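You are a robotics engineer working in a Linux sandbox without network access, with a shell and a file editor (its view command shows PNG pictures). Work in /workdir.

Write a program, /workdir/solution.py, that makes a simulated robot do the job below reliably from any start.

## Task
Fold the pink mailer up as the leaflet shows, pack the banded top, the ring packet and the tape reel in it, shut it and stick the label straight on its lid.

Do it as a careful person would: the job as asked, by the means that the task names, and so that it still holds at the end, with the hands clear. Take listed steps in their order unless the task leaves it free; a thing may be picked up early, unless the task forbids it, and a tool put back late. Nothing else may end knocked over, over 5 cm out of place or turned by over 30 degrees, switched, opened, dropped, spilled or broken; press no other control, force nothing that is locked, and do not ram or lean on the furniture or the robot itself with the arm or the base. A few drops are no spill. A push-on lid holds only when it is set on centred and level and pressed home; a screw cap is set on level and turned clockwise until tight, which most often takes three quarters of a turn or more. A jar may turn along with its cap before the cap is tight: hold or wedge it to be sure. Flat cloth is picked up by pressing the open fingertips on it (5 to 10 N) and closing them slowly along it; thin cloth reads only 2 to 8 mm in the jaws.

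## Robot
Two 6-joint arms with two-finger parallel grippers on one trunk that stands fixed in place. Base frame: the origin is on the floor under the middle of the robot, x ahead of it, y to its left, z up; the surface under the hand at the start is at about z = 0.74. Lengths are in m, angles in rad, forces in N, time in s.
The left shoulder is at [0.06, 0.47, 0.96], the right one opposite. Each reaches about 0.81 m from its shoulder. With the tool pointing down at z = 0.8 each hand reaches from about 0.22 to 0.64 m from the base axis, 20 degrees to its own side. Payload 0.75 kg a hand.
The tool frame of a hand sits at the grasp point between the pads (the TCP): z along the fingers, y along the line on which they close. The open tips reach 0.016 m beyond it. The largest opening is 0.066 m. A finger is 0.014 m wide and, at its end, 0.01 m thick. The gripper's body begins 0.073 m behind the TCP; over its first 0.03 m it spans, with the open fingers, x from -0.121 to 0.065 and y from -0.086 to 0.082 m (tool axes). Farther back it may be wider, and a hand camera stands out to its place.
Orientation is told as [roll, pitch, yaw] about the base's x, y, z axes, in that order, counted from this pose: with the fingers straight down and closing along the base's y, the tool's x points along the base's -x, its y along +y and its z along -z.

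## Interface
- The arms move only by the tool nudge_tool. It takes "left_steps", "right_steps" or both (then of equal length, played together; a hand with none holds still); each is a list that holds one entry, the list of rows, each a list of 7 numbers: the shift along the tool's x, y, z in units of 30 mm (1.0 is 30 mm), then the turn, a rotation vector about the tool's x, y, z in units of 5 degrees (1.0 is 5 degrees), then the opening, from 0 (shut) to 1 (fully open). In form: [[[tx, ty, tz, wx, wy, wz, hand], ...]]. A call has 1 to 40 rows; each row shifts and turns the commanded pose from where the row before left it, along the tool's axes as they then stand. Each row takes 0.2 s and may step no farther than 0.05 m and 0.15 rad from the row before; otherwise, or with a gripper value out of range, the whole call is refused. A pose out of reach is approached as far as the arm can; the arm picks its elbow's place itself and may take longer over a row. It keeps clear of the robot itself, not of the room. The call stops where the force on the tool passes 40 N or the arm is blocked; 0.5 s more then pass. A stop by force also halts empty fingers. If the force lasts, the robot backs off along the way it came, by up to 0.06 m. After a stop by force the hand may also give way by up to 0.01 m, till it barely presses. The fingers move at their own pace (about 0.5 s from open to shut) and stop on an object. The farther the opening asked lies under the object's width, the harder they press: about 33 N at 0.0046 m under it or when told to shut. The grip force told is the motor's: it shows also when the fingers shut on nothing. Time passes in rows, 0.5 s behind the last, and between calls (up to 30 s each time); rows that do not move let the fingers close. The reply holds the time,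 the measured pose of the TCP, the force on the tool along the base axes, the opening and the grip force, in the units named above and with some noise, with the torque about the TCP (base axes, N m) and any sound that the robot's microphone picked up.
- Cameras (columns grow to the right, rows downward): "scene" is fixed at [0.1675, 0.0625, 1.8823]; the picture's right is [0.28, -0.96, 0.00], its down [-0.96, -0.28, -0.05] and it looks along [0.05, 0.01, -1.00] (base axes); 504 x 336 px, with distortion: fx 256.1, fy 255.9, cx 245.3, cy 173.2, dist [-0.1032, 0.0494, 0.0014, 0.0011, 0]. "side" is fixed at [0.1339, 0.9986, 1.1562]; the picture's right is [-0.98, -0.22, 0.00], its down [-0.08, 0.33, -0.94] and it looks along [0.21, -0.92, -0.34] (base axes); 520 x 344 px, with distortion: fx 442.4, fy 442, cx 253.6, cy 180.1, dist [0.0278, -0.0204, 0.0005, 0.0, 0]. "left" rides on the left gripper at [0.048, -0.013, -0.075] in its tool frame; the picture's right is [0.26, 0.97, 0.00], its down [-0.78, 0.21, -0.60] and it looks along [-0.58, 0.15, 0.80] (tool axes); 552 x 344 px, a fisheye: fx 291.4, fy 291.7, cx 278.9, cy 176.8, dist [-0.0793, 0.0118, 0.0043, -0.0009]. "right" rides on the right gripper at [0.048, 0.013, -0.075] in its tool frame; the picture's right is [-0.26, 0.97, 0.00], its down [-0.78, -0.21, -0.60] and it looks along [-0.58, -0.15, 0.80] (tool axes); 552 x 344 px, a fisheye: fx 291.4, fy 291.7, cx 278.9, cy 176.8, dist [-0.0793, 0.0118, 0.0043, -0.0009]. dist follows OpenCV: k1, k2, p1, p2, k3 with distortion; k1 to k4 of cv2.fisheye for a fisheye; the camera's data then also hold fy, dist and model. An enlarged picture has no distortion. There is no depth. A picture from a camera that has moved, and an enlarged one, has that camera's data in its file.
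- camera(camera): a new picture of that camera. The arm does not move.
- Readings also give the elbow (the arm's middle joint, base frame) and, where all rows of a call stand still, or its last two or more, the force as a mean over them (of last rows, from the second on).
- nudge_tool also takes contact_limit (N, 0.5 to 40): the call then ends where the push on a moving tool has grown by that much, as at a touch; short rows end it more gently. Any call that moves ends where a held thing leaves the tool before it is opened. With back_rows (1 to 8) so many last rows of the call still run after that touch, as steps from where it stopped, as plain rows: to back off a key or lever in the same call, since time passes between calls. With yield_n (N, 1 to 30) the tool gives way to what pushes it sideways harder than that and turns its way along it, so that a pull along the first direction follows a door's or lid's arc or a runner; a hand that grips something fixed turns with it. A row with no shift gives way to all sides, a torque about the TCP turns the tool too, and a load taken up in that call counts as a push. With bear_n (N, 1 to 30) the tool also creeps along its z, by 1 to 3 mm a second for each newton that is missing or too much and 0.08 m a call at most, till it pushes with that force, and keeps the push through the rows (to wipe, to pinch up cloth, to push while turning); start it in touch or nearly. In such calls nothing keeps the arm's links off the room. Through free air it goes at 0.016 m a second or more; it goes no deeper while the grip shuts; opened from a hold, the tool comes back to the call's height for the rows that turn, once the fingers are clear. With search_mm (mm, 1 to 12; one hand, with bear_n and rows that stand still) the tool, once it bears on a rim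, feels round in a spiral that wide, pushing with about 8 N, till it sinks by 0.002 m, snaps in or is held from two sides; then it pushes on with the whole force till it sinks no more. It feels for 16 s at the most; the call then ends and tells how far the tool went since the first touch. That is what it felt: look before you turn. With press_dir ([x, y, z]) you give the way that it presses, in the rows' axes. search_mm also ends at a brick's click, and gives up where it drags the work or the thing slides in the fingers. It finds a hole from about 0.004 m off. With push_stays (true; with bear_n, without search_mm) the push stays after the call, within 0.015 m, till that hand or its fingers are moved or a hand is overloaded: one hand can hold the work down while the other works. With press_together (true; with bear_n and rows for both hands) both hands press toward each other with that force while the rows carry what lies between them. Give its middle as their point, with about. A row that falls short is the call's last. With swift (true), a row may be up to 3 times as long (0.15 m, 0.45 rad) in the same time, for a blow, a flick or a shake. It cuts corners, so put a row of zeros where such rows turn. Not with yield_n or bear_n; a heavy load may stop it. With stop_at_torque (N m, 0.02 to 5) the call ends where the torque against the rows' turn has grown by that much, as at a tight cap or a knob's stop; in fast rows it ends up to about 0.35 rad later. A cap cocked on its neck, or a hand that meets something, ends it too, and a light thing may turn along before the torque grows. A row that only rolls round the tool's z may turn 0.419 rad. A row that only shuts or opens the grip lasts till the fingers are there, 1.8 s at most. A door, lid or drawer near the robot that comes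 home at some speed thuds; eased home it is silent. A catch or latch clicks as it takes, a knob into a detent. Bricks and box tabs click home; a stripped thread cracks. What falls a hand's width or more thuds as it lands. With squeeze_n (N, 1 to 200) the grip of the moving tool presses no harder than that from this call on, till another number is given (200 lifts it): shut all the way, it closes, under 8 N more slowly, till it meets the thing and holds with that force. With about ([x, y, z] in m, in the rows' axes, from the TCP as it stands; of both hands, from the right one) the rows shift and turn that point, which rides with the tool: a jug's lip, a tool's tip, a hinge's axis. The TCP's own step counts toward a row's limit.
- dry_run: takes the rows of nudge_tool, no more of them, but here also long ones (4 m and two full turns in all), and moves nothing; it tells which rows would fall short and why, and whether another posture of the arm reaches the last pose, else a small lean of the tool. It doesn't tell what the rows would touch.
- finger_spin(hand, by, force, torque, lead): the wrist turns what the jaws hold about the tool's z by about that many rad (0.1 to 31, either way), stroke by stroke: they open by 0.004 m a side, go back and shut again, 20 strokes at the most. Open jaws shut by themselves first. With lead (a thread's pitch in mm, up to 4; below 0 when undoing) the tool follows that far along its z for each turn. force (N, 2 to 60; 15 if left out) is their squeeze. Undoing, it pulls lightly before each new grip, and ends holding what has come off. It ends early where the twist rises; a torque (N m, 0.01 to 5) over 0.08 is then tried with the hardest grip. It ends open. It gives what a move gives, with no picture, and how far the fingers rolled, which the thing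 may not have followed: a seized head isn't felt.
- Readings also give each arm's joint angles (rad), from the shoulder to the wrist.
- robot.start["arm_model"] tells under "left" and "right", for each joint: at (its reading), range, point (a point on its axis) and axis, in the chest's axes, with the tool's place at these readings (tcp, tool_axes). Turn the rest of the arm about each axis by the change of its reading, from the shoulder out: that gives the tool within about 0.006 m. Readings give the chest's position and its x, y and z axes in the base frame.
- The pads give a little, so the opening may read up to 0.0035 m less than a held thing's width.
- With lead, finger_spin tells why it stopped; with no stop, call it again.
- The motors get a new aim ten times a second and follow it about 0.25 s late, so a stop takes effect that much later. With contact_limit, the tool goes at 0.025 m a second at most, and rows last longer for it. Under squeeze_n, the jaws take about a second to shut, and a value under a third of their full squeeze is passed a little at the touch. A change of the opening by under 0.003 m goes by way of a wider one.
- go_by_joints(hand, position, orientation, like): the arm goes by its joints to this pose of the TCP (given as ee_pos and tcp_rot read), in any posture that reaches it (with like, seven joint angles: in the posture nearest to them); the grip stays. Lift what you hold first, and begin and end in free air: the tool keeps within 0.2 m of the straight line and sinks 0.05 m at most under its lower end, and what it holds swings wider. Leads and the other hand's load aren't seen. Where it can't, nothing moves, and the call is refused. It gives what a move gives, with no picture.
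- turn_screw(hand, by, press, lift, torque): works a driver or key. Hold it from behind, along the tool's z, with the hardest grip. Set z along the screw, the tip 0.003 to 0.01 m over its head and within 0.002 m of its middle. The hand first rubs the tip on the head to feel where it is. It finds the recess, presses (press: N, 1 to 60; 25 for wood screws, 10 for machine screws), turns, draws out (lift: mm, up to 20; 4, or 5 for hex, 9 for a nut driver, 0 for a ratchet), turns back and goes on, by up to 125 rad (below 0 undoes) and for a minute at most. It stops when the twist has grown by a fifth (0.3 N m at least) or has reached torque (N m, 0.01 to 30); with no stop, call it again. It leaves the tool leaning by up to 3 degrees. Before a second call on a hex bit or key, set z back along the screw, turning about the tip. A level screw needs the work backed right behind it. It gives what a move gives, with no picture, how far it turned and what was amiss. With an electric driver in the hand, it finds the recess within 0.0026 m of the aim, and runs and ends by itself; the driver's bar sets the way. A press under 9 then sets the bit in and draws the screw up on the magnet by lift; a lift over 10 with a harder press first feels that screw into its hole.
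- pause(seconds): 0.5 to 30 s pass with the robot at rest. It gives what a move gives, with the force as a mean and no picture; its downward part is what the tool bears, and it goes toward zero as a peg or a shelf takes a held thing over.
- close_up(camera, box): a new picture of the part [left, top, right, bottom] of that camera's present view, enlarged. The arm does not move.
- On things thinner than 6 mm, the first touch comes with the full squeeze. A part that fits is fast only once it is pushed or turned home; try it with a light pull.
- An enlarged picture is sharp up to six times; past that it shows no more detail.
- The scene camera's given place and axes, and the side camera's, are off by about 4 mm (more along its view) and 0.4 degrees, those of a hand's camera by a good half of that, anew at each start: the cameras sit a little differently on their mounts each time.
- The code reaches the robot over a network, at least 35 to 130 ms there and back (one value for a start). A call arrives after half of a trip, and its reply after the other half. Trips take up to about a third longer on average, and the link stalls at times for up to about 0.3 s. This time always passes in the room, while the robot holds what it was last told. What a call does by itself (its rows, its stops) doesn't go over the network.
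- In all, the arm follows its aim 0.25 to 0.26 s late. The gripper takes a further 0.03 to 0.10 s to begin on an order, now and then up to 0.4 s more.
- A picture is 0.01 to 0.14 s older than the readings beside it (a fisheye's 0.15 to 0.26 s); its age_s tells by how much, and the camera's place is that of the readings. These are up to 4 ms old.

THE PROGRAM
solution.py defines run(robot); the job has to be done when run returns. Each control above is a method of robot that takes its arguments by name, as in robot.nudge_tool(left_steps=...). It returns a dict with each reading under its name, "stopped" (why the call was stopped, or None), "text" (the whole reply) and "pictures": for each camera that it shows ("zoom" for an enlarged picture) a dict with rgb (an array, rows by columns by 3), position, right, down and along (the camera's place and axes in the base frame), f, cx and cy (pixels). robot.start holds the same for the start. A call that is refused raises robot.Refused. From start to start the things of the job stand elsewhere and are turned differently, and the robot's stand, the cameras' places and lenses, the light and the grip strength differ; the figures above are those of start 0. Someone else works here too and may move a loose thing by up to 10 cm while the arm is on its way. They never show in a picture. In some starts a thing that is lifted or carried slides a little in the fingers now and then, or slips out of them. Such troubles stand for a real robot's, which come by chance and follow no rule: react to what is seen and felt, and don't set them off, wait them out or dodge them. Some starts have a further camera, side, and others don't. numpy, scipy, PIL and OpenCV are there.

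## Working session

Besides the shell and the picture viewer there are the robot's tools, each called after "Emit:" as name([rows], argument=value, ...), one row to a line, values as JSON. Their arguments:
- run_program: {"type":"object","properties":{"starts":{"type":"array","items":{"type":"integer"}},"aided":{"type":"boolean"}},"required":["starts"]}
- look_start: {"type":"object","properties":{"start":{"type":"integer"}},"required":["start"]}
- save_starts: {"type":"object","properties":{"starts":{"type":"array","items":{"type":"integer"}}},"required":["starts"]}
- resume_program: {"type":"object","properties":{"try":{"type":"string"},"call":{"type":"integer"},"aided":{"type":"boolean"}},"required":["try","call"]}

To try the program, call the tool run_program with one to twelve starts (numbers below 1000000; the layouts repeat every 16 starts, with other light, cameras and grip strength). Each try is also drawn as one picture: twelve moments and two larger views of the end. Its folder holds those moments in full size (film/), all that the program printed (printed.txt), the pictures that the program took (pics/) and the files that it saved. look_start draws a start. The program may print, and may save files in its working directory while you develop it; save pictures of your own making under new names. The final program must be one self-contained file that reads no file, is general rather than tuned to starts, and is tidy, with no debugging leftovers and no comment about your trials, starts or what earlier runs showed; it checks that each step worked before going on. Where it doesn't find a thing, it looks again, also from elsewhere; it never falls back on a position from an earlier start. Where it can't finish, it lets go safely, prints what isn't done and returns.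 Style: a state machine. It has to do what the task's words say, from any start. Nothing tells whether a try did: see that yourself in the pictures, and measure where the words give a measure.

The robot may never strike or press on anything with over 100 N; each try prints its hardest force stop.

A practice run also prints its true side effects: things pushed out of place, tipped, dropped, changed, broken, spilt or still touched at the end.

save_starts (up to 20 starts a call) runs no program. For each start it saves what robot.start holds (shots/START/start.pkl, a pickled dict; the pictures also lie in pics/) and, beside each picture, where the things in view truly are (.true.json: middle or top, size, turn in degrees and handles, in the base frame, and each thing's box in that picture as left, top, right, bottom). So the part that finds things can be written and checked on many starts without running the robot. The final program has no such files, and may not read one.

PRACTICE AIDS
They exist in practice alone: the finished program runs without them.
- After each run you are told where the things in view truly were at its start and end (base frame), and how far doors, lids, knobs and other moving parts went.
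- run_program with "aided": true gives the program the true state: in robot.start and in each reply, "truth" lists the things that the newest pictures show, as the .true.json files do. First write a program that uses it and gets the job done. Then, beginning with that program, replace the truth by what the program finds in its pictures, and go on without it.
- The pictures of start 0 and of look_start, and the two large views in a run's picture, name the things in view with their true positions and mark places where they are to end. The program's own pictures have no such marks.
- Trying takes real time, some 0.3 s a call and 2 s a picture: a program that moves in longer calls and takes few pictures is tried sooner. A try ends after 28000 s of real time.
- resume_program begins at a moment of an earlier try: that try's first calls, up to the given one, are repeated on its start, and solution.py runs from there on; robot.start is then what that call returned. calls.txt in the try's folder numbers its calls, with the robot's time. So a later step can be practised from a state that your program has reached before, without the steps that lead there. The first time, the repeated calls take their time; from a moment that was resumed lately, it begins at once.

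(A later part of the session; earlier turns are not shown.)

```bash
cd /workdir; cat src/b_move.py; cat src/a_goods.py
```

```text
# ---------------------------------------------------------------- moving and looking

def tool(azimuth, tilt, spin=0):
    """Tool axes in the mailer's frame, for a right hand. The hand leans by `tilt` degrees toward `azimuth`
    (0 is right, -90 the front); with no spin the fingers close level and the camera is underneath."""
    return rot_z(np.radians(azimuth)) @ rot_y(np.radians(tilt)) @ np.diag([1.0, -1, -1]) @ rot_z(np.radians(spin))


def pad_tool(facing, out, side=0, camera=-90):
    """Tool axes with the fingers closing along the azimuth `facing`. The hand leans that way by `out` degrees, and by
    `side` degrees toward its camera, which stands `camera` degrees round from there."""
    return rot_z(np.radians(facing)) @ rot_y(np.radians(out)) @ tool(camera, side)


def pad_corner(R, grip, outward):
    """From the middle of the hand: the lower corner of the outer finger's pad, with the height of the lowest point."""
    y = R[:, 1] * np.sign(R[:, 1] @ outward)
    corner = 33 * grip * y - 7 * R[:, 0] * np.sign(R[2, 0].round(6))
    return corner + EZ * min(0, 10 * y[2])


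def finger_shape(fingers):
    """Points on the edges of the fingers named by 1 and -1 (mm, in the tool's axes, from the inner edge of the end)."""
    z = np.arange(0, 90, 2.0)
    wide, thick = np.minimum(28, 7 + z * 0.32), np.clip(0.45 * z, 10, 26)
    return np.concatenate([np.c_[sx * x, sy * y, -z] for sx in (1, -1) for sy in fingers
                           for x, y in ((wide, 0 * z), (7 + 0 * z, thick), ((wide + 7) / 2, thick / 2))])


def against(R, folds, panels, uv, finger=0, grip=0.0, face=-1):
    """Where the hand is when a finger (0 for both, shut) touches, over `uv`, the outer face of some panels that lie
    in one plane. With face=1 it is the inner face."""
    axes, shift = panel_frames(folds)[panels[0]]
    points = finger_shape([finger] if finger else [1, -1]) @ R.T @ axes + vec(*uv, 0)
    outlines = [np.array(PANELS[name][3], np.float32) for name in panels]
    over = [any(cv2.pointPolygonTest(o, (u, v), False) >= 0 for o in outlines) for u, v, _ in points]
    height = CARD * (face > 0) - face * (face * points[over, 2]).min()
    return axes @ vec(*uv, height) + shift - R[:, 1] * 33 * grip * finger


class Way:
    """A waypoint of the fingertips in the base frame. What is left out stays as it was."""

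    def __init__(self, p=None, R=None, grip=None, force=None, speed=0.08, rows=1):
        self.p, self.R, self.grip, self.force, self.speed, self.rows = p, R, grip, force, speed, rows


class Body:
    """Both arms and the cameras."""

    def __init__(self, robot):
        self.robot = robot
        self.arms = {h: Arm(h, robot.start) for h in HANDS}
        self.scene = View(robot.start["pictures"]["scene"])
        self.scene_error = np.zeros(6)
        self.reply = robot.start
        self.clicks = 0

    def call(self, name, **arguments):
        reply = getattr(self.robot, name)(**arguments)
        self.clicks += len(re.findall(r"heard:.*click", reply["text"]))
        if "left_joint angles" in reply:
            self.reply = reply
            for arm in self.arms.values():
                arm.read(reply)
        return reply

    def jump(self, hand, p, R, like=None):
        """Go through free air by the joints. This also ties the commanded pose to a known one."""
        arm = self.arms[hand]
        q = arm.solve(p, R, vec(1, 0.5, 1.5, 0, 1, 0) if like is None else like)
        if q is None:
            raise Trouble("the %s hand cannot reach a pose it needs" % hand)
        command = q - arm.offset - arm.trail(q, 0)
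        tcp, axes = arm.chain(command, arm.TO_TCP)[:2]
        self.call("go_by_joints", hand=hand, position=tcp.tolist(), like=np.insert(command, 2, 0).tolist(),
                  orientation=Rotation.from_matrix(axes @ DOWN).as_euler("xyz").tolist())
        arm.command, arm.aim, arm.force, arm.bias, arm.travel = command, arm.q, np.zeros(3), np.zeros(6), np.zeros(6)
        arm.lean = np.clip((q - arm.q) / (arm.trail(q, 0) - arm.trail(q, 1)), -1, 1)

    def leg(self, arm, state, way):
        """A function giving (p, R, grip, force) part of the way to a waypoint, and how many rows it needs."""
        q, grip0, force0 = state
        p0, R0 = arm.pose(q)
        p1, R1 = p0 if way.p is None else way.p, R0 if way.R is None else way.R
        grip1, force1 = grip0 if way.grip is None else way.grip, force0 if way.force is None else way.force
        twist = turn_of(R0.T @ R1)
        rows = max(way.rows, np.linalg.norm(p1 - p0) / (0.2 * way.speed), np.linalg.norm(twist) / 0.09,
                   np.linalg.norm(force1 - force0) / 4)
        notches = max(1, int(abs(grip1 - grip0) / 0.065))
        return (lambda t: (p0 + (p1 - p0) * t, R0 @ turn(twist * t),
                           grip1 + (grip0 - grip1) * np.floor((1 - t) * notches + 0.49) / notches,
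                           force0 + (force1 - force0) * t)), int(np.ceil(rows - 1e-6))

    def plan(self, ways):
        """Joint angles, grips and forces, row by row, for lists of waypoints that the hands pass together."""
        state = {h: (self.arms[h].aim, self.arms[h].grip, self.arms[h].force) for h in ways}
        steps = {h: [] for h in ways}
        for i in range(max(map(len, ways.values()))):
            legs = {h: self.leg(self.arms[h], state[h], w[i] if i < len(w) else Way()) for h, w in ways.items()}
            n = max(rows for _, rows in legs.values())
            for rows in (n, 2 * n, 4 * n):
                paths = {h: self.joint_path(self.arms[h], state[h][0], part, rows) for h, (part, _) in legs.items()}
                if all(paths.values()):
                    break
            else:
                raise Trouble("a hand cannot follow its path")
            for h, path in paths.items():
                steps[h] += path
                state[h] = path[-1]
        return steps

    @staticmethod
    def joint_path(arm, q, part, rows):
        path = []
        for t in np.arange(1, rows + 1) / rows:
            p, R, grip, force = part(t)
            before, q = q, arm.solve(p, R, q)
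            if q is None or np.abs(q - before).max() > 0.2:
                return None
            path.append((q, grip, force))
        return path

    def move(self, ways, free=False, holding=False, **options):
        """Pass the waypoints. `free` says that the hands end touching nothing, `holding` that they carry a thing."""
        steps = self.plan(ways)
        for h in steps:
            self.arms[h].travel = np.zeros(6)
            if free:
                self.arms[h].bias = np.zeros(6)
        first = 0
        while first < max(map(len, steps.values())):
            rows = {h + "_steps": [[self.arms[h].row_to(*s) for s in steps[h][first:first + 40]]] for h in steps}
            reply = self.call("nudge_tool", **rows, **options)
            if not reply["stopped"]:
                first += 40
                continue
            for h, arm in self.arms.items():
                steps.setdefault(h, [(arm.aim, arm.grip, arm.force)] * max(map(len, steps.values())))
                arm.halted()
            row = re.search(r"in row (\d+)", reply["stopped"])
            if holding or not row or "held thing left" not in reply["stopped"]:
                raise Stopped(reply["stopped"])
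            first += max(1, int(row.group(1)) - 1)
        for h in ways if free else ():
            self.arms[h].learn()

    def error(self, hand):
        """How far the fingertips are from where they were sent."""
        arm = self.arms[hand]
        return arm.pose()[0] - arm.pose(arm.aim)[0]

    def settle(self, *hands, within=1.5 * MM):
        """Work off what friction has left of the last move. Only for hands that touch nothing."""
        for _ in range(3):
            off = [h for h in hands if np.linalg.norm(self.error(h)) > within]
            if not off:
                return
            rows = {}
            for h in off:
                arm = self.arms[h]
                goal, miss = arm.aim, arm.q - arm.aim
                sliding = (miss * arm.lean < 0) & (np.abs(arm.lean) > 0.9)
                arm.bias += 0.5 * miss * sliding
                arm.aim = goal + miss * (np.abs(miss) > 0.0008)
                rows[h + "_steps"] = [[arm.row_to(goal, arm.grip, arm.force)]]
            self.call("nudge_tool", **rows)

    def picture(self, camera, box=None):
        if box is None:
            view = View(self.call("camera", camera=camera)["pictures"][camera])
        else:
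            view = View(self.call("close_up", camera=camera, box=[int(round(x)) for x in box])["pictures"]["zoom"])
        view.camera = camera
        view.reading = self.arms[camera].reading if camera in self.arms else None
        self.correct(view)
        return view

    def correct(self, view):
        """Put the camera of a view where it truly was."""
        R, t = view.told
        if view.camera in self.arms:
            arm = self.arms[view.camera]
            view.R, view.t = hand_camera(arm, view, arm.offset, arm.mount)
        elif view.camera == "scene":
            view.R, view.t = turn(self.scene_error[:3]) @ R, t + self.scene_error[3:]

    def from_above(self, points, margin=0.02):
        """An enlarged scene picture that holds these points."""
        q = self.scene.project(points)
        pad = margin * self.scene.data["f"] / np.linalg.norm(np.mean(points, 0) - self.scene.t)
        h, w = self.scene.light.shape
        low, high = np.maximum(q.min(0) - pad, 0), np.minimum(q.max(0) + pad, [w, h])
        return self.picture("scene", [*low, *high])


def hand_camera(arm, view, offset, mount):
    p0, R0 = arm.pose(view.reading)
    p1, R1 = arm.pose(view.reading + offset)
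    return R1 @ turn(mount[:3]) @ R0.T @ view.told[0], p1 + R1 @ (R0.T @ (view.told[1] - p0) + mount[3:])


def find_blank(view):
    """The place of the flat blank, by laying its shape over the pink of a picture in all turns."""
    cell = 0.004
    xs, ys = np.arange(-0.1, 0.85, cell), np.arange(-0.6, 0.6, cell)
    q = view.project(np.stack(np.meshgrid(xs, ys, [TABLE + CARD * MM], indexing="ij"), -1)[:, :, 0])
    score = (view.sample(view.evidence, q) * view.inside(q)).astype(np.float32)
    half = np.array([p for line in BLANK_HALF for p in line])
    shape = np.r_[half, half[::-1] * [-1, 1]]
    best = (-np.inf,)
    for yaw in np.radians(np.arange(-70, 71, 2)):
        pattern = np.zeros((161, 161), np.float32)
        corners = np.c_[shape, np.zeros(len(shape))] @ rot_z(yaw - np.pi / 2).T * MM / cell + 80
        cv2.fillPoly(pattern, [np.round(corners[:, 1::-1]).astype(np.int32)], 1)
        fit = cv2.filter2D(score, -1, pattern, borderType=cv2.BORDER_CONSTANT) / pattern.sum()
        i, j = np.unravel_index(fit.argmax(), fit.shape)
        best = max(best, (fit[i, j], xs[i], ys[j], yaw))
    return fit_blank(view, Place(*best[1:])) if best[0] > 0.5 else None


def fit_blank(view, place, reaches=(10, 5, 3)):
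    P, N = blank_outline()
    for reach in reaches:
        seen, edge, normal = view.match_outline(place.at(P), N @ place.R.T, reach)
        if seen.sum() < 60:
            return None
        fit = least_squares(lambda x: ((view.project(Place(*x).at(P[seen])) - edge) * normal).sum(1), place.x,
                            loss="cauchy", f_scale=reach / 8, x_scale=0.01)
        place = Place(*fit.x)
    return place


def locate_camera(view, place):
    """Move a view's camera to where the flat blank says it is; gives the weight matrix of that pose, or None."""
    P, N = blank_outline()
    P, N = place.at(P), N @ place.R.T
    for reach in (36, 24, 14, 8, 5, 4):
        seen, edge, normal = view.match_outline(P, N, reach)
        if seen.sum() < 40:
            return None

        def misfit(x):
            q = view.project(P[seen], turn(x[:3]) @ view.R, view.t + x[3:])
            return np.r_[((q - edge) * normal).sum(1), x[:3] * 3, x[3:] * 30]

        fit = least_squares(misfit, np.zeros(6), loss="soft_l1" if reach > 10 else "cauchy", f_scale=reach / 10,
                            x_scale=0.01)
        view.R, view.t = turn(fit.x[:3]) @ view.R, view.t + fit.x[3:]
    if (np.abs(fit.fun[:-6]) < 0.5).sum() < max(90, 0.75 * seen.sum()):
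        return None
    spread = np.linalg.inv(fit.jac.T @ fit.jac) * 0.36 + np.diag([0.001 ** 2] * 3 + [0.0003 ** 2] * 3)
    return np.linalg.cholesky(np.linalg.inv(spread)).T


def calibrate(body, place, views):
    """Fit the joints' offsets, the cameras' mounts and the blank's place to located hand pictures."""
    def misfit(x):
        true, out = Place(*(place.x + x[24:])), []
        spin = true.R @ place.R.T
        for view, weight in views:
            own = x[:12] if view.camera == "left" else x[12:24]
            R, t = hand_camera(body.arms[view.camera], view, own[:6], own[6:])
            out += list(weight @ np.r_[turn_of(spin @ view.R @ R.T), true.at(place.local(view.t)) - t])
        return np.r_[out, x / np.r_[np.tile([0.015, 0.006, 0.008, 0.04, 0.04, 0.04] + [0.003] * 6, 2), [0.01] * 3]]

    fit = least_squares(misfit, np.zeros(27), loss="soft_l1", x_scale=0.01)
    for arm, own in zip(body.arms.values(), (fit.x[:12], fit.x[12:24])):
        arm.aim = arm.aim + own[:6] - arm.offset
        arm.offset, arm.mount = own[:6], own[6:]
    return Place(*(place.x + fit.x[24:])), np.sqrt(np.mean(fit.fun[:-27] ** 2))


def body_clearance(p, R, points):
    """How far (mm) some points are from the gripper's rail, camera and bracket."""
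    local = (points - p) @ R / MM
    return min(np.linalg.norm(np.maximum(0, np.maximum(low - local, local - high)), axis=1).min()
               for low, high in np.array([((-30, -86, -117), (30, 86, -89)), ((35, -30, -115), (66, 30, -88)),
                                          ((-121, -25, -160), (-35, 25, -113))]))


BASE_EDGE = np.array([(x, y, 0.833) for x in (0.10, 0.12, 0.14, 0.16, 0.18) for y in np.arange(-0.7, 0.7, 0.02)])


# ---------------------------------------------------------------- the goods and the label

BOARD = 0.009
GOODS = {"banded top": (115, 50, 17), "ring packet": (58, 42, 16), "tape reel": (50, 50, 16)}


class Plan:
    """A picture laid flat at some height, as lightness, redness and blueness relative to the table's."""

    def __init__(self, view, low, high, z, cell):
        self.xs, self.ys = (np.arange(a, b, cell) for a, b in zip(low, high))
        self.cell = cell / MM
        points = np.stack(np.meshgrid(self.xs, self.ys, [z], indexing="ij"), -1)[:, :, 0]
        q = view.project(points)
        self.seen = view.inside(q) & ((points - view.t) @ view.R[:, 2] > 0.02)
        r, g, b = np.log(cv2.GaussianBlur(view.rgb.astype(np.float32), (0, 0), 0.9) + 4).transpose(2, 0, 1)
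        channels = (r + g + b) / 3, r - g, b - g
        table = (view.light > 0.6 * np.percentile(view.light, 90)) & (np.abs(r - g - 0.04) < 0.12)
        self.light, self.red, self.blue = (view.sample(c - np.median(c[table]), q) for c in channels)

    def response(self, evidence, pattern):
        return cv2.filter2D((evidence * self.seen).astype(np.float32), -1, pattern.astype(np.float32),
                            borderType=cv2.BORDER_CONSTANT)

    def grid(self, reach, yaw=0.0):
        """The cells of a pattern in mm, along and across a direction."""
        steps = np.arange(-int(reach / self.cell), int(reach / self.cell) + 1) * self.cell
        x, y = np.meshgrid(steps, steps, indexing="ij")
        return x * np.cos(yaw) + y * np.sin(yaw), y * np.cos(yaw) - x * np.sin(yaw)

    def peak(self, score):
        i, j = np.unravel_index(score.argmax(), score.shape)
        return float(score[i, j]), self.xs[i], self.ys[j]

    def rectangle(self, evidence, length, width, gap=0):
        """The best (score, x, y, yaw) for a rectangle of evidence with none round it nor in a gap across its middle."""
        def attempt(yaw):
            along, across = np.abs(self.grid(np.hypot(length, width) / 2 + 10, yaw))
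            out = np.maximum(along - length / 2, across - width / 2)
            inside = ramp(-np.maximum(out, gap / 2 - along if gap else out), -self.cell / 2, self.cell / 2)
            return *self.peak(self.response(evidence, (inside - (1 - inside) * (out < 8)) / inside.sum())), yaw

        best = max(attempt(yaw) for yaw in np.radians(np.arange(0, 180, 8)))
        return max(attempt(best[3] + step) for step in np.radians(np.arange(-5, 5.1, 1)))

    def disc(self, evidence, diameter):
        """The best (score, x, y, 0) for a disc of evidence that is lighter than what is round it."""
        x, y = self.grid(diameter / 2 + 6)
        radius = np.hypot(x, y) + 1e-6
        rim, inside = ramp(np.abs(radius - diameter / 2), 2.5, 1), radius < diameter / 2 - 2
        slope = np.gradient(cv2.GaussianBlur(self.light, (0, 0), 1.2 / self.cell), self.cell)
        steep = np.hypot(*slope) + 0.01
        edge = -sum(self.response(s / steep, rim * d / radius / rim.sum()) for s, d in zip(slope, (x, y)))
        return *self.peak(edge * self.response(evidence, inside / inside.sum())), 0.0


def corners(low, high, z):
    return np.array([(x, y, z) for x in (low[0], high[0]) for y in (low[1], high[1])], float)


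def ramp(x, zero, one):
    return np.clip((x - zero) / (one - zero), 0, 1)


def find_good(view, name, low, high, z, cell=0.002):
    """Where one of the goods lies between two corners, and its turn; None if it does not show."""
    plan, (length, width, _) = Plan(view, low, high, z, cell), GOODS[name]
    if name == "banded top":
        gold = ramp(plan.blue, -0.09, -0.16) * ramp(plan.red, 0.24, 0.18) * ramp(plan.red, -0.12, -0.05)
        found = plan.rectangle(gold * ramp(plan.light, -1.2, -0.9), length, width, gap=42)
    elif name == "ring packet":
        found = plan.rectangle(ramp(plan.blue, 0.01, 0.05) * ramp(plan.red, -0.08, -0.18), length, width)
    else:
        white = ramp(plan.light, -0.4, -0.2) * ramp(np.abs(plan.red), 0.14, 0.09) * ramp(plan.blue, -0.12, -0.07)
        found = plan.disc(white, width)
    find_good.score = found[0]
    return vec(*found[1:]) if found[0] > 0.35 else None


def on_board(view, point):
    """Whether the green board shows at a point."""
    plan = Plan(view, point - 0.008, point + 0.008, TABLE + BOARD, MM)
    return (plan.red[plan.seen] < -0.18).sum() > 0.15 * plan.seen.sum()


def board_edge(plan):
    """The least y at which the green board shows."""
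    green = cv2.erode(((plan.red < -0.18) & (plan.blue < 0) & plan.seen).astype(np.uint8), np.ones((3, 3), np.uint8))
    columns = np.flatnonzero(green[plan.xs < 0.5].sum(0) > 2)
    return plan.ys[columns[0] - 1] if len(columns) else np.inf


def footprint(name, spot):
    half = vec(*GOODS[name][:2]) * MM / 2
    return corners(-half, half, 0) @ rot_z(spot[2]).T + vec(*spot[:2], 0)


def free_spot(plan, name, spot, others, least_y):
    """The level, empty place nearest to a thing at which it lies beyond `least_y` and there is room for the fingers."""
    radius = np.hypot(*GOODS[name][:2]) * MM / 2
    disc = np.hypot(*plan.grid(radius / MM + 8)) < radius / MM + 8
    green = plan.response(plan.red < -0.18, disc / disc.sum())
    bare = plan.response((np.abs(plan.red) < 0.1) & (np.abs(plan.blue) < 0.1), disc / disc.sum())
    x, y = np.meshgrid(plan.xs, plan.ys, indexing="ij")
    cost = np.hypot(x - spot[0], y - spot[1]) + 3 * (1 - np.maximum(green, bare))
    for other, at in others.items():
        cost += 5 * np.maximum(0, radius + np.hypot(*GOODS[other][:2]) * MM / 2 + 0.02 - np.hypot(x - at[0], y - at[1]))
    cost[(y < least_y + radius) | (y > 0.58) | (x < 0.28) | (x > 0.5)] = np.inf
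    i, j = np.unravel_index(cost.argmin(), cost.shape)
    return vec(x[i, j], y[i, j], TABLE + 0.003 + BOARD * (green[i, j] > 0.1))


FEEDER_TOP = TABLE + 0.075
LABEL_PINCH = (17, -35)
LABEL_DROOP = np.radians(2)


def find_label(view, low, high, cell=0.002, yaws=np.arange(-42, 43, 6)):
    """The place of the label on its dark feeder, with v along it toward its top line; None if it does not show."""
    plan = Plan(view, low, high, FEEDER_TOP, cell)
    bright = ramp(plan.light, -0.75, -0.3) - 0.5

    def attempt(yaw):
        v, u = plan.grid(125, yaw)
        label = ramp(np.maximum(np.abs(u) - 30, np.abs(v) - 42.5), plan.cell / 2, -plan.cell / 2)
        top = (np.abs(u) < 54) & (v > -12) & (v < 70)
        return *plan.peak(plan.response(bright, top * (2 * label - 1) / top.sum())), yaw

    best = max(attempt(yaw) for yaw in np.radians(yaws))
    best = max(attempt(best[3] + step) for step in np.radians(np.arange(-4, 4.1, 1)))
    find_label.score = best[0]
    return Place(*best[1:]) if best[0] > 0.38 else None


def label_outline():
    t = np.linspace(-0.9, 0.9, 25)
    sides = [(np.c_[30 * s + 0 * t, 42.5 * t], (s, 0)) for s in (1, -1)] + [(np.c_[30 * t, 42.5 * s + 0 * t], (0, s)) for s in (1, -1)]
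    return np.concatenate([P for P, _ in sides]), np.concatenate([np.tile([*N, 0], (len(t), 1)) for _, N in sides])


def fit_label(view, place, centre, slope):
    """The label over the pink lid, near `centre` in the mailer's frame and rising by `slope` along u and v.
    Gives how far it is off along u and v (mm) and its turn, or None if it does not show."""
    P, N = label_outline()
    P = np.c_[P / np.sqrt(1 + slope ** 2), P / np.sqrt(1 + slope ** 2) @ slope]

    def outline(x):
        return place.at(P @ rot_z(x[2]).T + centre + [x[0], x[1], 0])

    x = np.zeros(3)
    for reach in (24, 12, 6, 4):
        seen, edge, normal = view.match_outline(outline(x), -N @ (place.R @ rot_z(x[2])).T, reach)
        if seen.sum() < 30:
            return None
        fit = least_squares(lambda y: np.r_[((view.project(outline(y)[seen]) - edge) * normal).sum(1), y * [0.05, 0.05, 2]],
                            x, loss="cauchy", f_scale=reach / 6, x_scale=[1, 1, 0.02])
        x = fit.x
    fit_label.n = (np.abs(fit.fun[:-3]) < 1.5).sum()
    return x if (np.abs(fit.fun[:-3]) < 1.5).sum() > 35 else None
```

```bash
cd /workdir; sed -n 1,400p src/c_job.py
```

```text
# ---------------------------------------------------------------- the job

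FLIPPED = vec(0.5, 0.8, 1.6, -1.6, -0.9, 1.5)


def other(hand):
    return "left" if hand == "right" else "right"


class Job:
    def __init__(self, robot):
        self.body = Body(robot)
        self.arms = self.body.arms
        self.place = None
        self.anchor = None
        self.folds = {}

    # -- poses in the mailer's frame, written for the right hand; the left hand's are their mirror images

    def way(self, hand, p=None, R=None, force=None, place=None, **rest):
        place = place or self.place
        mirror = np.diag([SIGN[hand], 1.0, 1.0])
        return Way(None if p is None else place.at(mirror @ p),
                   None if R is None else place.R @ mirror @ R @ np.diag([1.0, SIGN[hand], 1.0]),
                   force=None if force is None else place.R @ mirror @ force, **rest)

    def tip(self, hand):
        return self.place.local(self.arms[hand].pose()[0]) * [SIGN[hand], 1, 1]

    def go(self, hand, *ways, free=False, **options):
        self.body.move({hand: [self.way(hand, **w) for w in ways]}, free, **options)

    def fly(self, hand, p, R, like=None):
        way = self.way(hand, p, R)
        self.body.jump(hand, way.p, way.R, like)

    def park(self, hand):
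        self.body.jump(hand, vec(0.30, -0.42 * SIGN[hand], 1.03), DOWN)

    # -- finding and calibrating

    def limber(self):
        """Move both hands up, down, out and in through free air, to learn their joints' friction."""
        def pose(hand, x, y, z):
            return [Way(vec(x, -y * SIGN[hand], z), DOWN, speed=0.1)]

        for point in ((0.36, 0.26, 0.93), (0.36, 0.26, 0.96), (0.40, 0.21, 0.96), (0.40, 0.21, 0.92), (0.36, 0.26, 0.94),
                      (0.39, 0.22, 0.92), (0.39, 0.22, 0.96), (0.35, 0.27, 0.96), (0.35, 0.27, 0.92), (0.30, 0.42, 1.03)):
            self.body.move({hand: pose(hand, *point) for hand in HANDS}, free=True)

    def survey(self):
        body = self.body
        for hand in HANDS:
            self.park(hand)
        self.limber()
        rough = find_blank(body.picture("scene"))
        if rough is None:
            raise Trouble("the flat mailer was not found")
        above = body.from_above(rough.at(blank_outline()[0]))
        self.place = fit_blank(above, rough)
        views = []
        square = Place(self.place.x[0], self.place.x[1], 0)
        for hand in HANDS:
            for k, (u, v, w, azimuth, tilt, spin) in enumerate((
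                    (80, -10, 150, -60, 20, 30), (40, 60, 110, -80, 35, 0), (90, 40, 100, 20, 30, 80),
                    (110, 0, 140, -30, 10, -30), (70, -20, 90, -70, 30, -70), (30, 30, 130, -30, 35, -20))):
                way = self.way(hand, vec(u, v, w), tool(azimuth, tilt, spin), place=square, speed=0.12)
                try:
                    if k == 0:
                        body.jump(hand, way.p, way.R)
                    body.move({hand: [way, Way(rows=2)]}, free=True)
                except Trouble as e:
                    print(hand, k, e)
                    continue
                view = body.picture(hand)
                weight = locate_camera(view, self.place)
                if weight is not None:
                    views.append((view, weight))
            self.park(hand)
        self.place, rms = calibrate(body, self.place, views)
        print("calibrated", len(views), round(rms, 2), self.place.x, [np.round(a.lag[:, 1:3].ravel() * 1000, 1) for a in self.arms.values()])
        P, N = blank_outline()
        P, N = self.place.at(P), N @ self.place.R.T
        for reach in (14, 6, 3):
            seen, edge, normal = above.match_outline(P, N, reach)
            fit = least_squares(lambda x: np.r_[((above.project(P[seen], turn(x[:3]) @ above.told[0], above.told[1] + x[3:]) - edge) * normal).sum(1), x / 0.005],
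                                body.scene_error, loss="soft_l1", f_scale=0.5, x_scale=0.01)
            body.scene_error = fit.x
            body.correct(above)
        body.scene.camera = "scene"
        body.correct(body.scene)

    # -- holding the card down

    def pin(self, hand, p, R, grip, force, aside=0):
        """Stand the fingertips on the flat card."""
        self.fly(hand, p + [aside, 0, 90], R)
        self.go(hand, dict(p=p + [aside, 0, 25], R=R, grip=grip), dict(p=p + [0, 0, 10]), free=True)
        self.body.settle(hand)
        self.go(hand, dict(p=p, speed=0.02), dict(force=vec(0, 0, -force)))
        self.anchor = (hand, self.place, *self.arms[hand].pose())

    def follow(self):
        """The card has gone where the hand that pins it has."""
        hand, place, p0, R0 = self.anchor
        p1, R1 = self.arms[hand].pose()
        yaw = turn_of(R1 @ R0.T)[2]
        self.place = Place(*(p1 + rot_z(yaw) @ (place.origin - p0))[:2], place.x[2] + yaw)

    def carried(self, goal):
        """The pose of the pinning hand that has the card at `goal`."""
        _, place, p0, R0 = self.anchor
        return goal.at(place.local(p0)), goal.R @ place.R.T @ R0

    def slide(self, x, y):
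        """Drag the mailer there with the hand that pins it."""
        hand, goal = self.anchor[0], Place(x, y, self.place.x[2])
        pull = 3 * unit(goal.origin - self.place.origin)
        self.body.move({hand: [Way(force=pull - 10 * EZ), Way(*self.carried(goal), speed=0.05), Way(force=-10 * EZ)]})
        self.follow()

    def square_up(self, goal):
        """Drag the mailer to a place, with the shut fingers of each hand on its side flaps."""
        for _ in range(6):
            miss = goal.x - self.place.x
            print("  square", np.round(miss * [1000, 1000, 57.3], 1))
            if np.abs(miss / [0.008, 0.012, 0.05]).max() < 1:
                return
            start, end = self.place, Place(*goal.x[:2], self.place.x[2] + np.clip(miss[2], -0.36, 0.36))
            lag = np.clip(end.x - start.x, [-0.009, -0.004, -0.035], [0.009, 0.004, 0.035])
            stance = Place(np.clip(start.x[0], 0.29, 0.35), start.x[1], 0)

            def stand(height, place=start, **rest):
                ways = {h: self.way(h, vec(95, 0, height), tool(0, 15, 90), place=stance, **rest) for h in HANDS}
                return {h: Way(place.at(start.local(w.p)), place.R @ start.R.T @ w.R, 0, w.force, w.speed)
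                        for h, w in ways.items()}

            def both(*steps, free=False):
                self.body.move({h: [s[h] for s in steps] for h in HANDS}, free)

            for hand, way in stand(90).items():
                if np.linalg.norm(turn_of(way.R.T @ self.arms[hand].pose()[1])) > 0.5:
                    self.body.jump(hand, way.p, way.R)
            both(stand(90, speed=0.15), stand(12), free=True)
            both(stand(4, speed=0.03), stand(4, force=-6 * EZ))
            try:
                both(*[stand(4, Place(*x), speed=0.05) for x in np.linspace(start.x, end.x + lag, 4)[1:]])
            except Stopped:
                end = start
            both(stand(4, end, force=0 * EZ), stand(40, end))
            self.place = end
            self.look()
        raise Trouble("the mailer could not be squared up")

    def unpin(self):
        hand = self.anchor[0]
        self.follow()
        self.body.move({hand: [Way(*self.carried(self.place), force=np.zeros(3))]})
        aside = 25 * (self.tip(hand)[2] > 50)
        self.go(hand, dict(p=self.tip(hand) + [aside / 2, 0, 25], speed=0.04), dict(p=self.tip(hand) + [aside, 0, 90]), free=True)
        self.anchor = None

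    def look(self, **spans):
        """Find the mailer's place from above, and the folds that are named, each within its span of angles."""
        spans = {name.replace("_", " "): span for name, span in spans.items()}

        def picture(place, margin):
            return self.body.from_above(np.r_[rim_points(place, self.folds, self.body.scene.t),
                                              rim_points(place, {**self.folds, **{k: s[0] for k, s in spans.items()}}, self.body.scene.t)], margin)

        place, folds, fit = measure_mailer(picture(self.place, 0.05), self.place, self.folds, spans)
        if fit < 0.75:
            rough = find_mailer(picture(self.place, 0.16), self.place, self.folds)
            print("  wide", round(fit, 2), np.round((rough.x - self.place.x) * [1000, 1000, 57.3], 1))
            place, folds, fit = max((place, folds, fit), measure_mailer(picture(rough, 0.05), rough, self.folds, spans),
                                    key=lambda found: found[2])
        print("  look", np.round((place.x - self.place.x) * [1000, 1000, 57.3], 1), round(fit, 2),
              {k: round(float(folds.get(k, -99))) for k in spans})
        self.place, self.folds = place, folds
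        if self.anchor:
            self.anchor = (self.anchor[0], place, *self.arms[self.anchor[0]].pose())
        return fit

    def point(self, panel, uv, folds=None):
        """Where a point of a panel is, for the right hand's side, with these folds."""
        R, t = panel_frames(self.folds if folds is None else folds)[panel]
        return R @ vec(*uv, CARD / 2) + t

    def catch_flap(self, hand, v=-22, grip=0.8):
        """Lay the outer finger's pad against the end of a flat side flap and bend it up by friction, so that it stays
        off the table. The other hand pins the card."""
        arm, edge, R, push = self.arms[hand], (232.8, v), pad_tool(0, 8), -7 * EX
        start = vec(*edge, -1) - pad_corner(R, grip, EX)

        def raised(a):
            shift = self.point("right inner", edge, {"right top": a}) - self.point("right inner", edge, {})
            return dict(p=start + shift, speed=0.06,
                        force=panel_frames({"right top": a})["right inner"][0] @ push * np.interp(a, [20, 45], [1, 0.5]))

        for _ in range(5):
            self.go(hand, dict(p=start + [8, 0, 10], R=R, grip=grip), free=True)
            self.body.settle(hand)
            unloaded = arm.width
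            self.go(hand, dict(p=start + 8 * EX, speed=0.02), dict(force=-2 * EZ),
                    dict(p=start - 2 * EX, force=push - 2 * EZ, rows=3), dict(p=start + [-2, 0, 7], force=push, rows=10),
                    raised(12))
            print("  edge", round((self.tip(hand) - raised(12)["p"])[0], 1), round((arm.width - unloaded) / MM, 1))
            if (self.tip(hand) - raised(12)["p"])[0] > -6 and arm.width - unloaded > 0.5 * MM:
                self.go(hand, *[raised(a) for a in np.linspace(18, 48, 5)],
                        dict(p=raised(48)["p"] + [26, 0, 0], force=0 * EZ), dict(p=start + [14, 0, 25]), free=True)
                return True
            self.go(hand, dict(p=start + [12, 0, 28], force=0 * EZ))
        return False

    def take_flap(self, hand, v=-22, grip=0.8):
        """Swing up the end of a side flap that stands off the table, and shut the fingers on it."""
        def raised(a, away=0):
            R = pad_tool(0, np.interp(a, [16, 62], [12, 28]))
            edge = self.point("right inner", (232.8 + away, v), {"right top": a})
            return dict(p=edge - 33 * grip * R[:, 1] * np.sign(R[0, 1]) + 15 * R[:, 2], R=R, grip=grip, speed=0.06,
                        force=vec(-cosd(a), 0, -sind(a)) * np.interp(a, [30, 55], [4, 0]) * (away == 0))

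        self.go(hand, dict(raised(16, 10), p=raised(16)["p"] + [10, 0, 0]), free=True)
        self.go(hand, dict(raised(16), rows=3), *[raised(a) for a in np.linspace(16, 62, 7)[1:]])
        self.go(hand, dict(p=self.point("right inner", (215, v), {"right top": 62}), grip=0.12, rows=5), dict(grip=0), dict(rows=2))
        return self.arms[hand].width > 1.2 * MM

    # -- the back and front walls

    def pin_flap(self, hand="left"):
        self.pin(hand, vec(142, 0, 6), tool(0, 33), 1, 14)

    def pinch_flap(self, hand):
        """Raise the end of a side flap and take it between the fingers. The other hand pins the card."""
        for _ in range(3):
            self.look()
            self.fly(hand, vec(215, -22, 90), pad_tool(0, 8))
            if self.folds.pop(hand + " top", 0) < 10:
                self.catch_flap(hand)
            if self.take_flap(hand):
                self.folds[hand + " top"] = 62
                return
            self.go(hand, dict(grip=0.8), dict(p=self.tip(hand) + [30, 0, 50]))
            self.park(hand)
        raise Trouble("the %s side flap could not be lifted" % hand)

    def fork(self, a, crease="back"):
        """The right hand's pose with the lid between its open fingers, when the back wall stands at this angle, or
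        when the whole blank is raised by this angle about the front crease."""
        R, grip = tool(0, 60, np.interp(a, [10, 146], [80, -35])), np.interp(a, [100, 101], [1, 0.5])
        p = against(R, {"back": a}, ["lid"], (60, np.interp(a, [30, 100], [171, 151])), -1, grip)
        if crease == "front":
            p = p + 98 * vec(0, cosd(a) - 1, sind(a))
        return dict(p=np.maximum(p, [-np.inf, -np.inf, 41]), R=R, grip=grip)

    def enter_fork(self, a):
        entry = self.fork(a)
        self.fly("right", vec(200, 100, 200), entry["R"], vec(0.5, 0.8, 1.6, -1.6, -0.9, 2.2))
        self.go("right", dict(entry, p=entry["p"] + [95, 0, 30]), dict(entry, p=entry["p"] + [90, 0, 0]),
                dict(entry, speed=0.05), free=True)

    def swing_fork(self, start, end, crease="back"):
        angles = np.linspace(start, end, int(abs(end - start) / 9) + 2)[1:]
        self.go("right", *[self.fork(a, crease) for a in angles], free=True)

    def leave_fork(self, a):
        leave = self.fork(a)
        self.go("right", dict(p=leave["p"] - 110 * leave["R"][:, 2]), free=True)

    def lift_walls(self):
        """Tip the blank up by its left flap, get a finger under the lid, and break the creases of both long walls."""
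        self.park("left")
        self.pin("right", vec(0, -15, 6), tool(0, 33), 0, 14)
        self.pinch_flap("left")
        snap(self, "pinched")
        self.unpin()
        self.tip_blank()

    def tip_blank(self):
        p, R = self.tip("left"), pad_tool(0, 28)
        pitch, pivot = turn(np.radians(10) * EX), vec(0, -121, 0)
        self.go("left", dict(p=pitch @ (p - pivot) + pivot + 2 * EZ, R=pitch @ R, speed=0.04))
        self.place = Place(self.place.x[0] + 0.03, *self.place.x[1:])
        self.go("left", dict(p=pitch @ (p - pivot) + pivot + 2 * EZ, R=pitch @ R, speed=0.04))
        self.enter_fork(0)
        snap(self, "forked")
        self.go("left", dict(p=p + 15 * EZ, R=R, speed=0.04), dict(grip=0.6), dict(p=p + 15 * EZ - 70 * R[:, 2]))
        self.folds["left top"] = 15
        self.pin("left", vec(20, -75, 6), tool(0, 22, -90), 0, 14)
        snap(self, "pinned")
        self.swing_fork(6, 58, "front")
        snap(self, "front")
        self.swing_fork(58, 10, "front")
        self.unpin()
        snap(self, "free")
        self.folds["front"] = 20
        self.pin("left", vec(0, -28, 6), tool(0, 33), 0, 14)
        self.folds["back"] = 78
        self.swing_fork(15, 78)
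        snap(self, "78")
        self.folds["back"] = 30
        self.swing_fork(78, 20)
        self.leave_fork(20)
        self.slide(0.37, self.place.x[1])
        self.unpin()

    def crease_back(self, angle):
        """Fold the back wall over to this angle."""
        rest = self.folds["back"]
        self.enter_fork(rest - 10)
        self.folds["back"] = angle
        self.swing_fork(rest - 10, angle)
        snap(self, "over")
        self.body.call("pause", seconds=20)
        self.folds["back"] = 80
        self.swing_fork(angle, 68)
        self.leave_fork(68)

    def push_back(self, x):
        """Push the mailer away to x and square, with both fingertips of a hand at the foot of its back wall."""
        hand, R = "left" if self.place.x[1] > 0 else "right", tool(-90, 40)
        self.fly(hand, vec(0, -20, 120), R)
        self.go(hand, dict(p=vec(0, 28, 16), R=R, grip=1), free=True)
        self.place = Place(x, self.place.x[1], 0)
        self.go(hand, dict(p=vec(0, 44, 16), R=R, speed=0.04), dict(p=vec(0, -20, 120)), free=True)
        self.park(hand)

    def crease_front(self, angle):
        """Push the front wall over to this angle."""
        def push(a):
            R = pad_tool(-90, np.interp(a, [50, 110], [10, 32]), 8, 90)
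            if a < 65:
                p = self.point("front", (30, -121.3), {"front": a}) - pad_corner(R, 0.5, -EY)
                p = p + R[:, 2] * np.interp(a, [12, 22], [10, 17])
            else:
                p = against(R, {"front": a}, ["front"], (25, -104), 1, 0.5)
            along = vec(0, cosd(a), -sind(a))
            return dict(p=p, R=R, grip=0.5, speed=0.06, force=along * np.interp(a, [25, 55], [4, 0]))

        rest = self.folds["front"]
        entry = dict(push(rest), force=0 * EZ)
        self.fly("right", entry["p"] + [0, -8, 80], entry["R"])
        self.go("right", dict(entry, p=entry["p"] + [0, -8, 30]), dict(entry, p=entry["p"] + [0, -8, 0]), free=True)
        self.go("right", dict(push(rest), rows=3), *[push(a) for a in np.linspace(rest, 70, 7)[1:]])
        snap(self, "70")
        self.folds["front"] = angle
        self.go("right", *[push(a) for a in np.linspace(70, angle, 9)[1:]], free=True)
        snap(self, "over")
        self.body.call("pause", seconds=20)
        self.folds["front"] = 80
        leave = push(68)
        self.go("right", *[push(a) for a in np.linspace(angle, 68, 7)[1:]], dict(p=leave["p"] - 50 * leave["R"][:, 2]),
                dict(p=vec(190, -100, 150)), free=True)

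    # -- the ears and the side walls

    def fold_ear(self, hand, wall, angle=116):
        """Push an ear in with the shut fingers, low down, so that its wall stays as it stands."""
        ear = wall + " ear"

        def push(a):
            R = tool(np.interp(a, [0, 80], [10, -20]) if wall == "back" else -20, 50, 10)
            uv = (113, 62 if wall == "back" else -62)
            return dict(p=against(R, {**self.folds, "right " + ear: a}, ["right " + ear], uv), R=R, grip=0, speed=0.06)

        entry, last = push(0), push(angle)
        aside = entry["p"] + [0, 12 if wall == "back" else -12, 0]
        if self.tip(hand)[2] > 150:
            self.fly(hand, aside + [60, 0, 70], entry["R"])
        self.go(hand, dict(entry, p=aside + [35, 0, 35], speed=0.1), dict(entry, p=aside), free=True)
        self.folds[hand + " " + ear] = angle
        self.go(hand, *[push(a) for a in np.linspace(0, angle, 9)], dict(rows=5), free=True)
        snap(self, "ear")
        self.folds[hand + " " + ear] = 60
        self.go(hand, push(60), dict(p=push(60)["p"] + [45, 0, 25]), free=True)

    def spread_ears(self, hand):
        """Push in between two folded ears and spread the fingers, so that the ears stay in by themselves."""
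        R = tool(-12, 52)
        self.go(hand, dict(p=vec(150, -10, 70), R=R, grip=0.62), dict(p=vec(122, 0, 22)), free=True)
        self.folds.update({hand + " front ear": 147, hand + " back ear": 147})
        self.go(hand, dict(p=vec(52, 0, 18), speed=0.05), dict(grip=0.82, rows=4), dict(rows=8))
        snap(self, "spread")
        self.folds.update({hand + " front ear": 84, hand + " back ear": 84})
        self.go(hand, dict(grip=0.55), dict(p=vec(115, 0, 24), speed=0.05), dict(p=vec(170, -20, 100)), free=True)

    def fold_ears(self, hand):
        self.pin_flap(other(hand))
        self.look(back=(60, 100), front=(60, 100))
        for wall in ("back", "front"):
            self.fold_ear(hand, wall)
        self.spread_ears(hand)

    def erect(self, hand, wall):
        """Push a long wall in from outside until it is upright."""
        R, panel, uv = (tool(-10, 30), "front", (35, -110)) if wall == "front" else (tool(20, 60), "right wing", (86, 138))
        away = EY if wall == "back" else -EY
```

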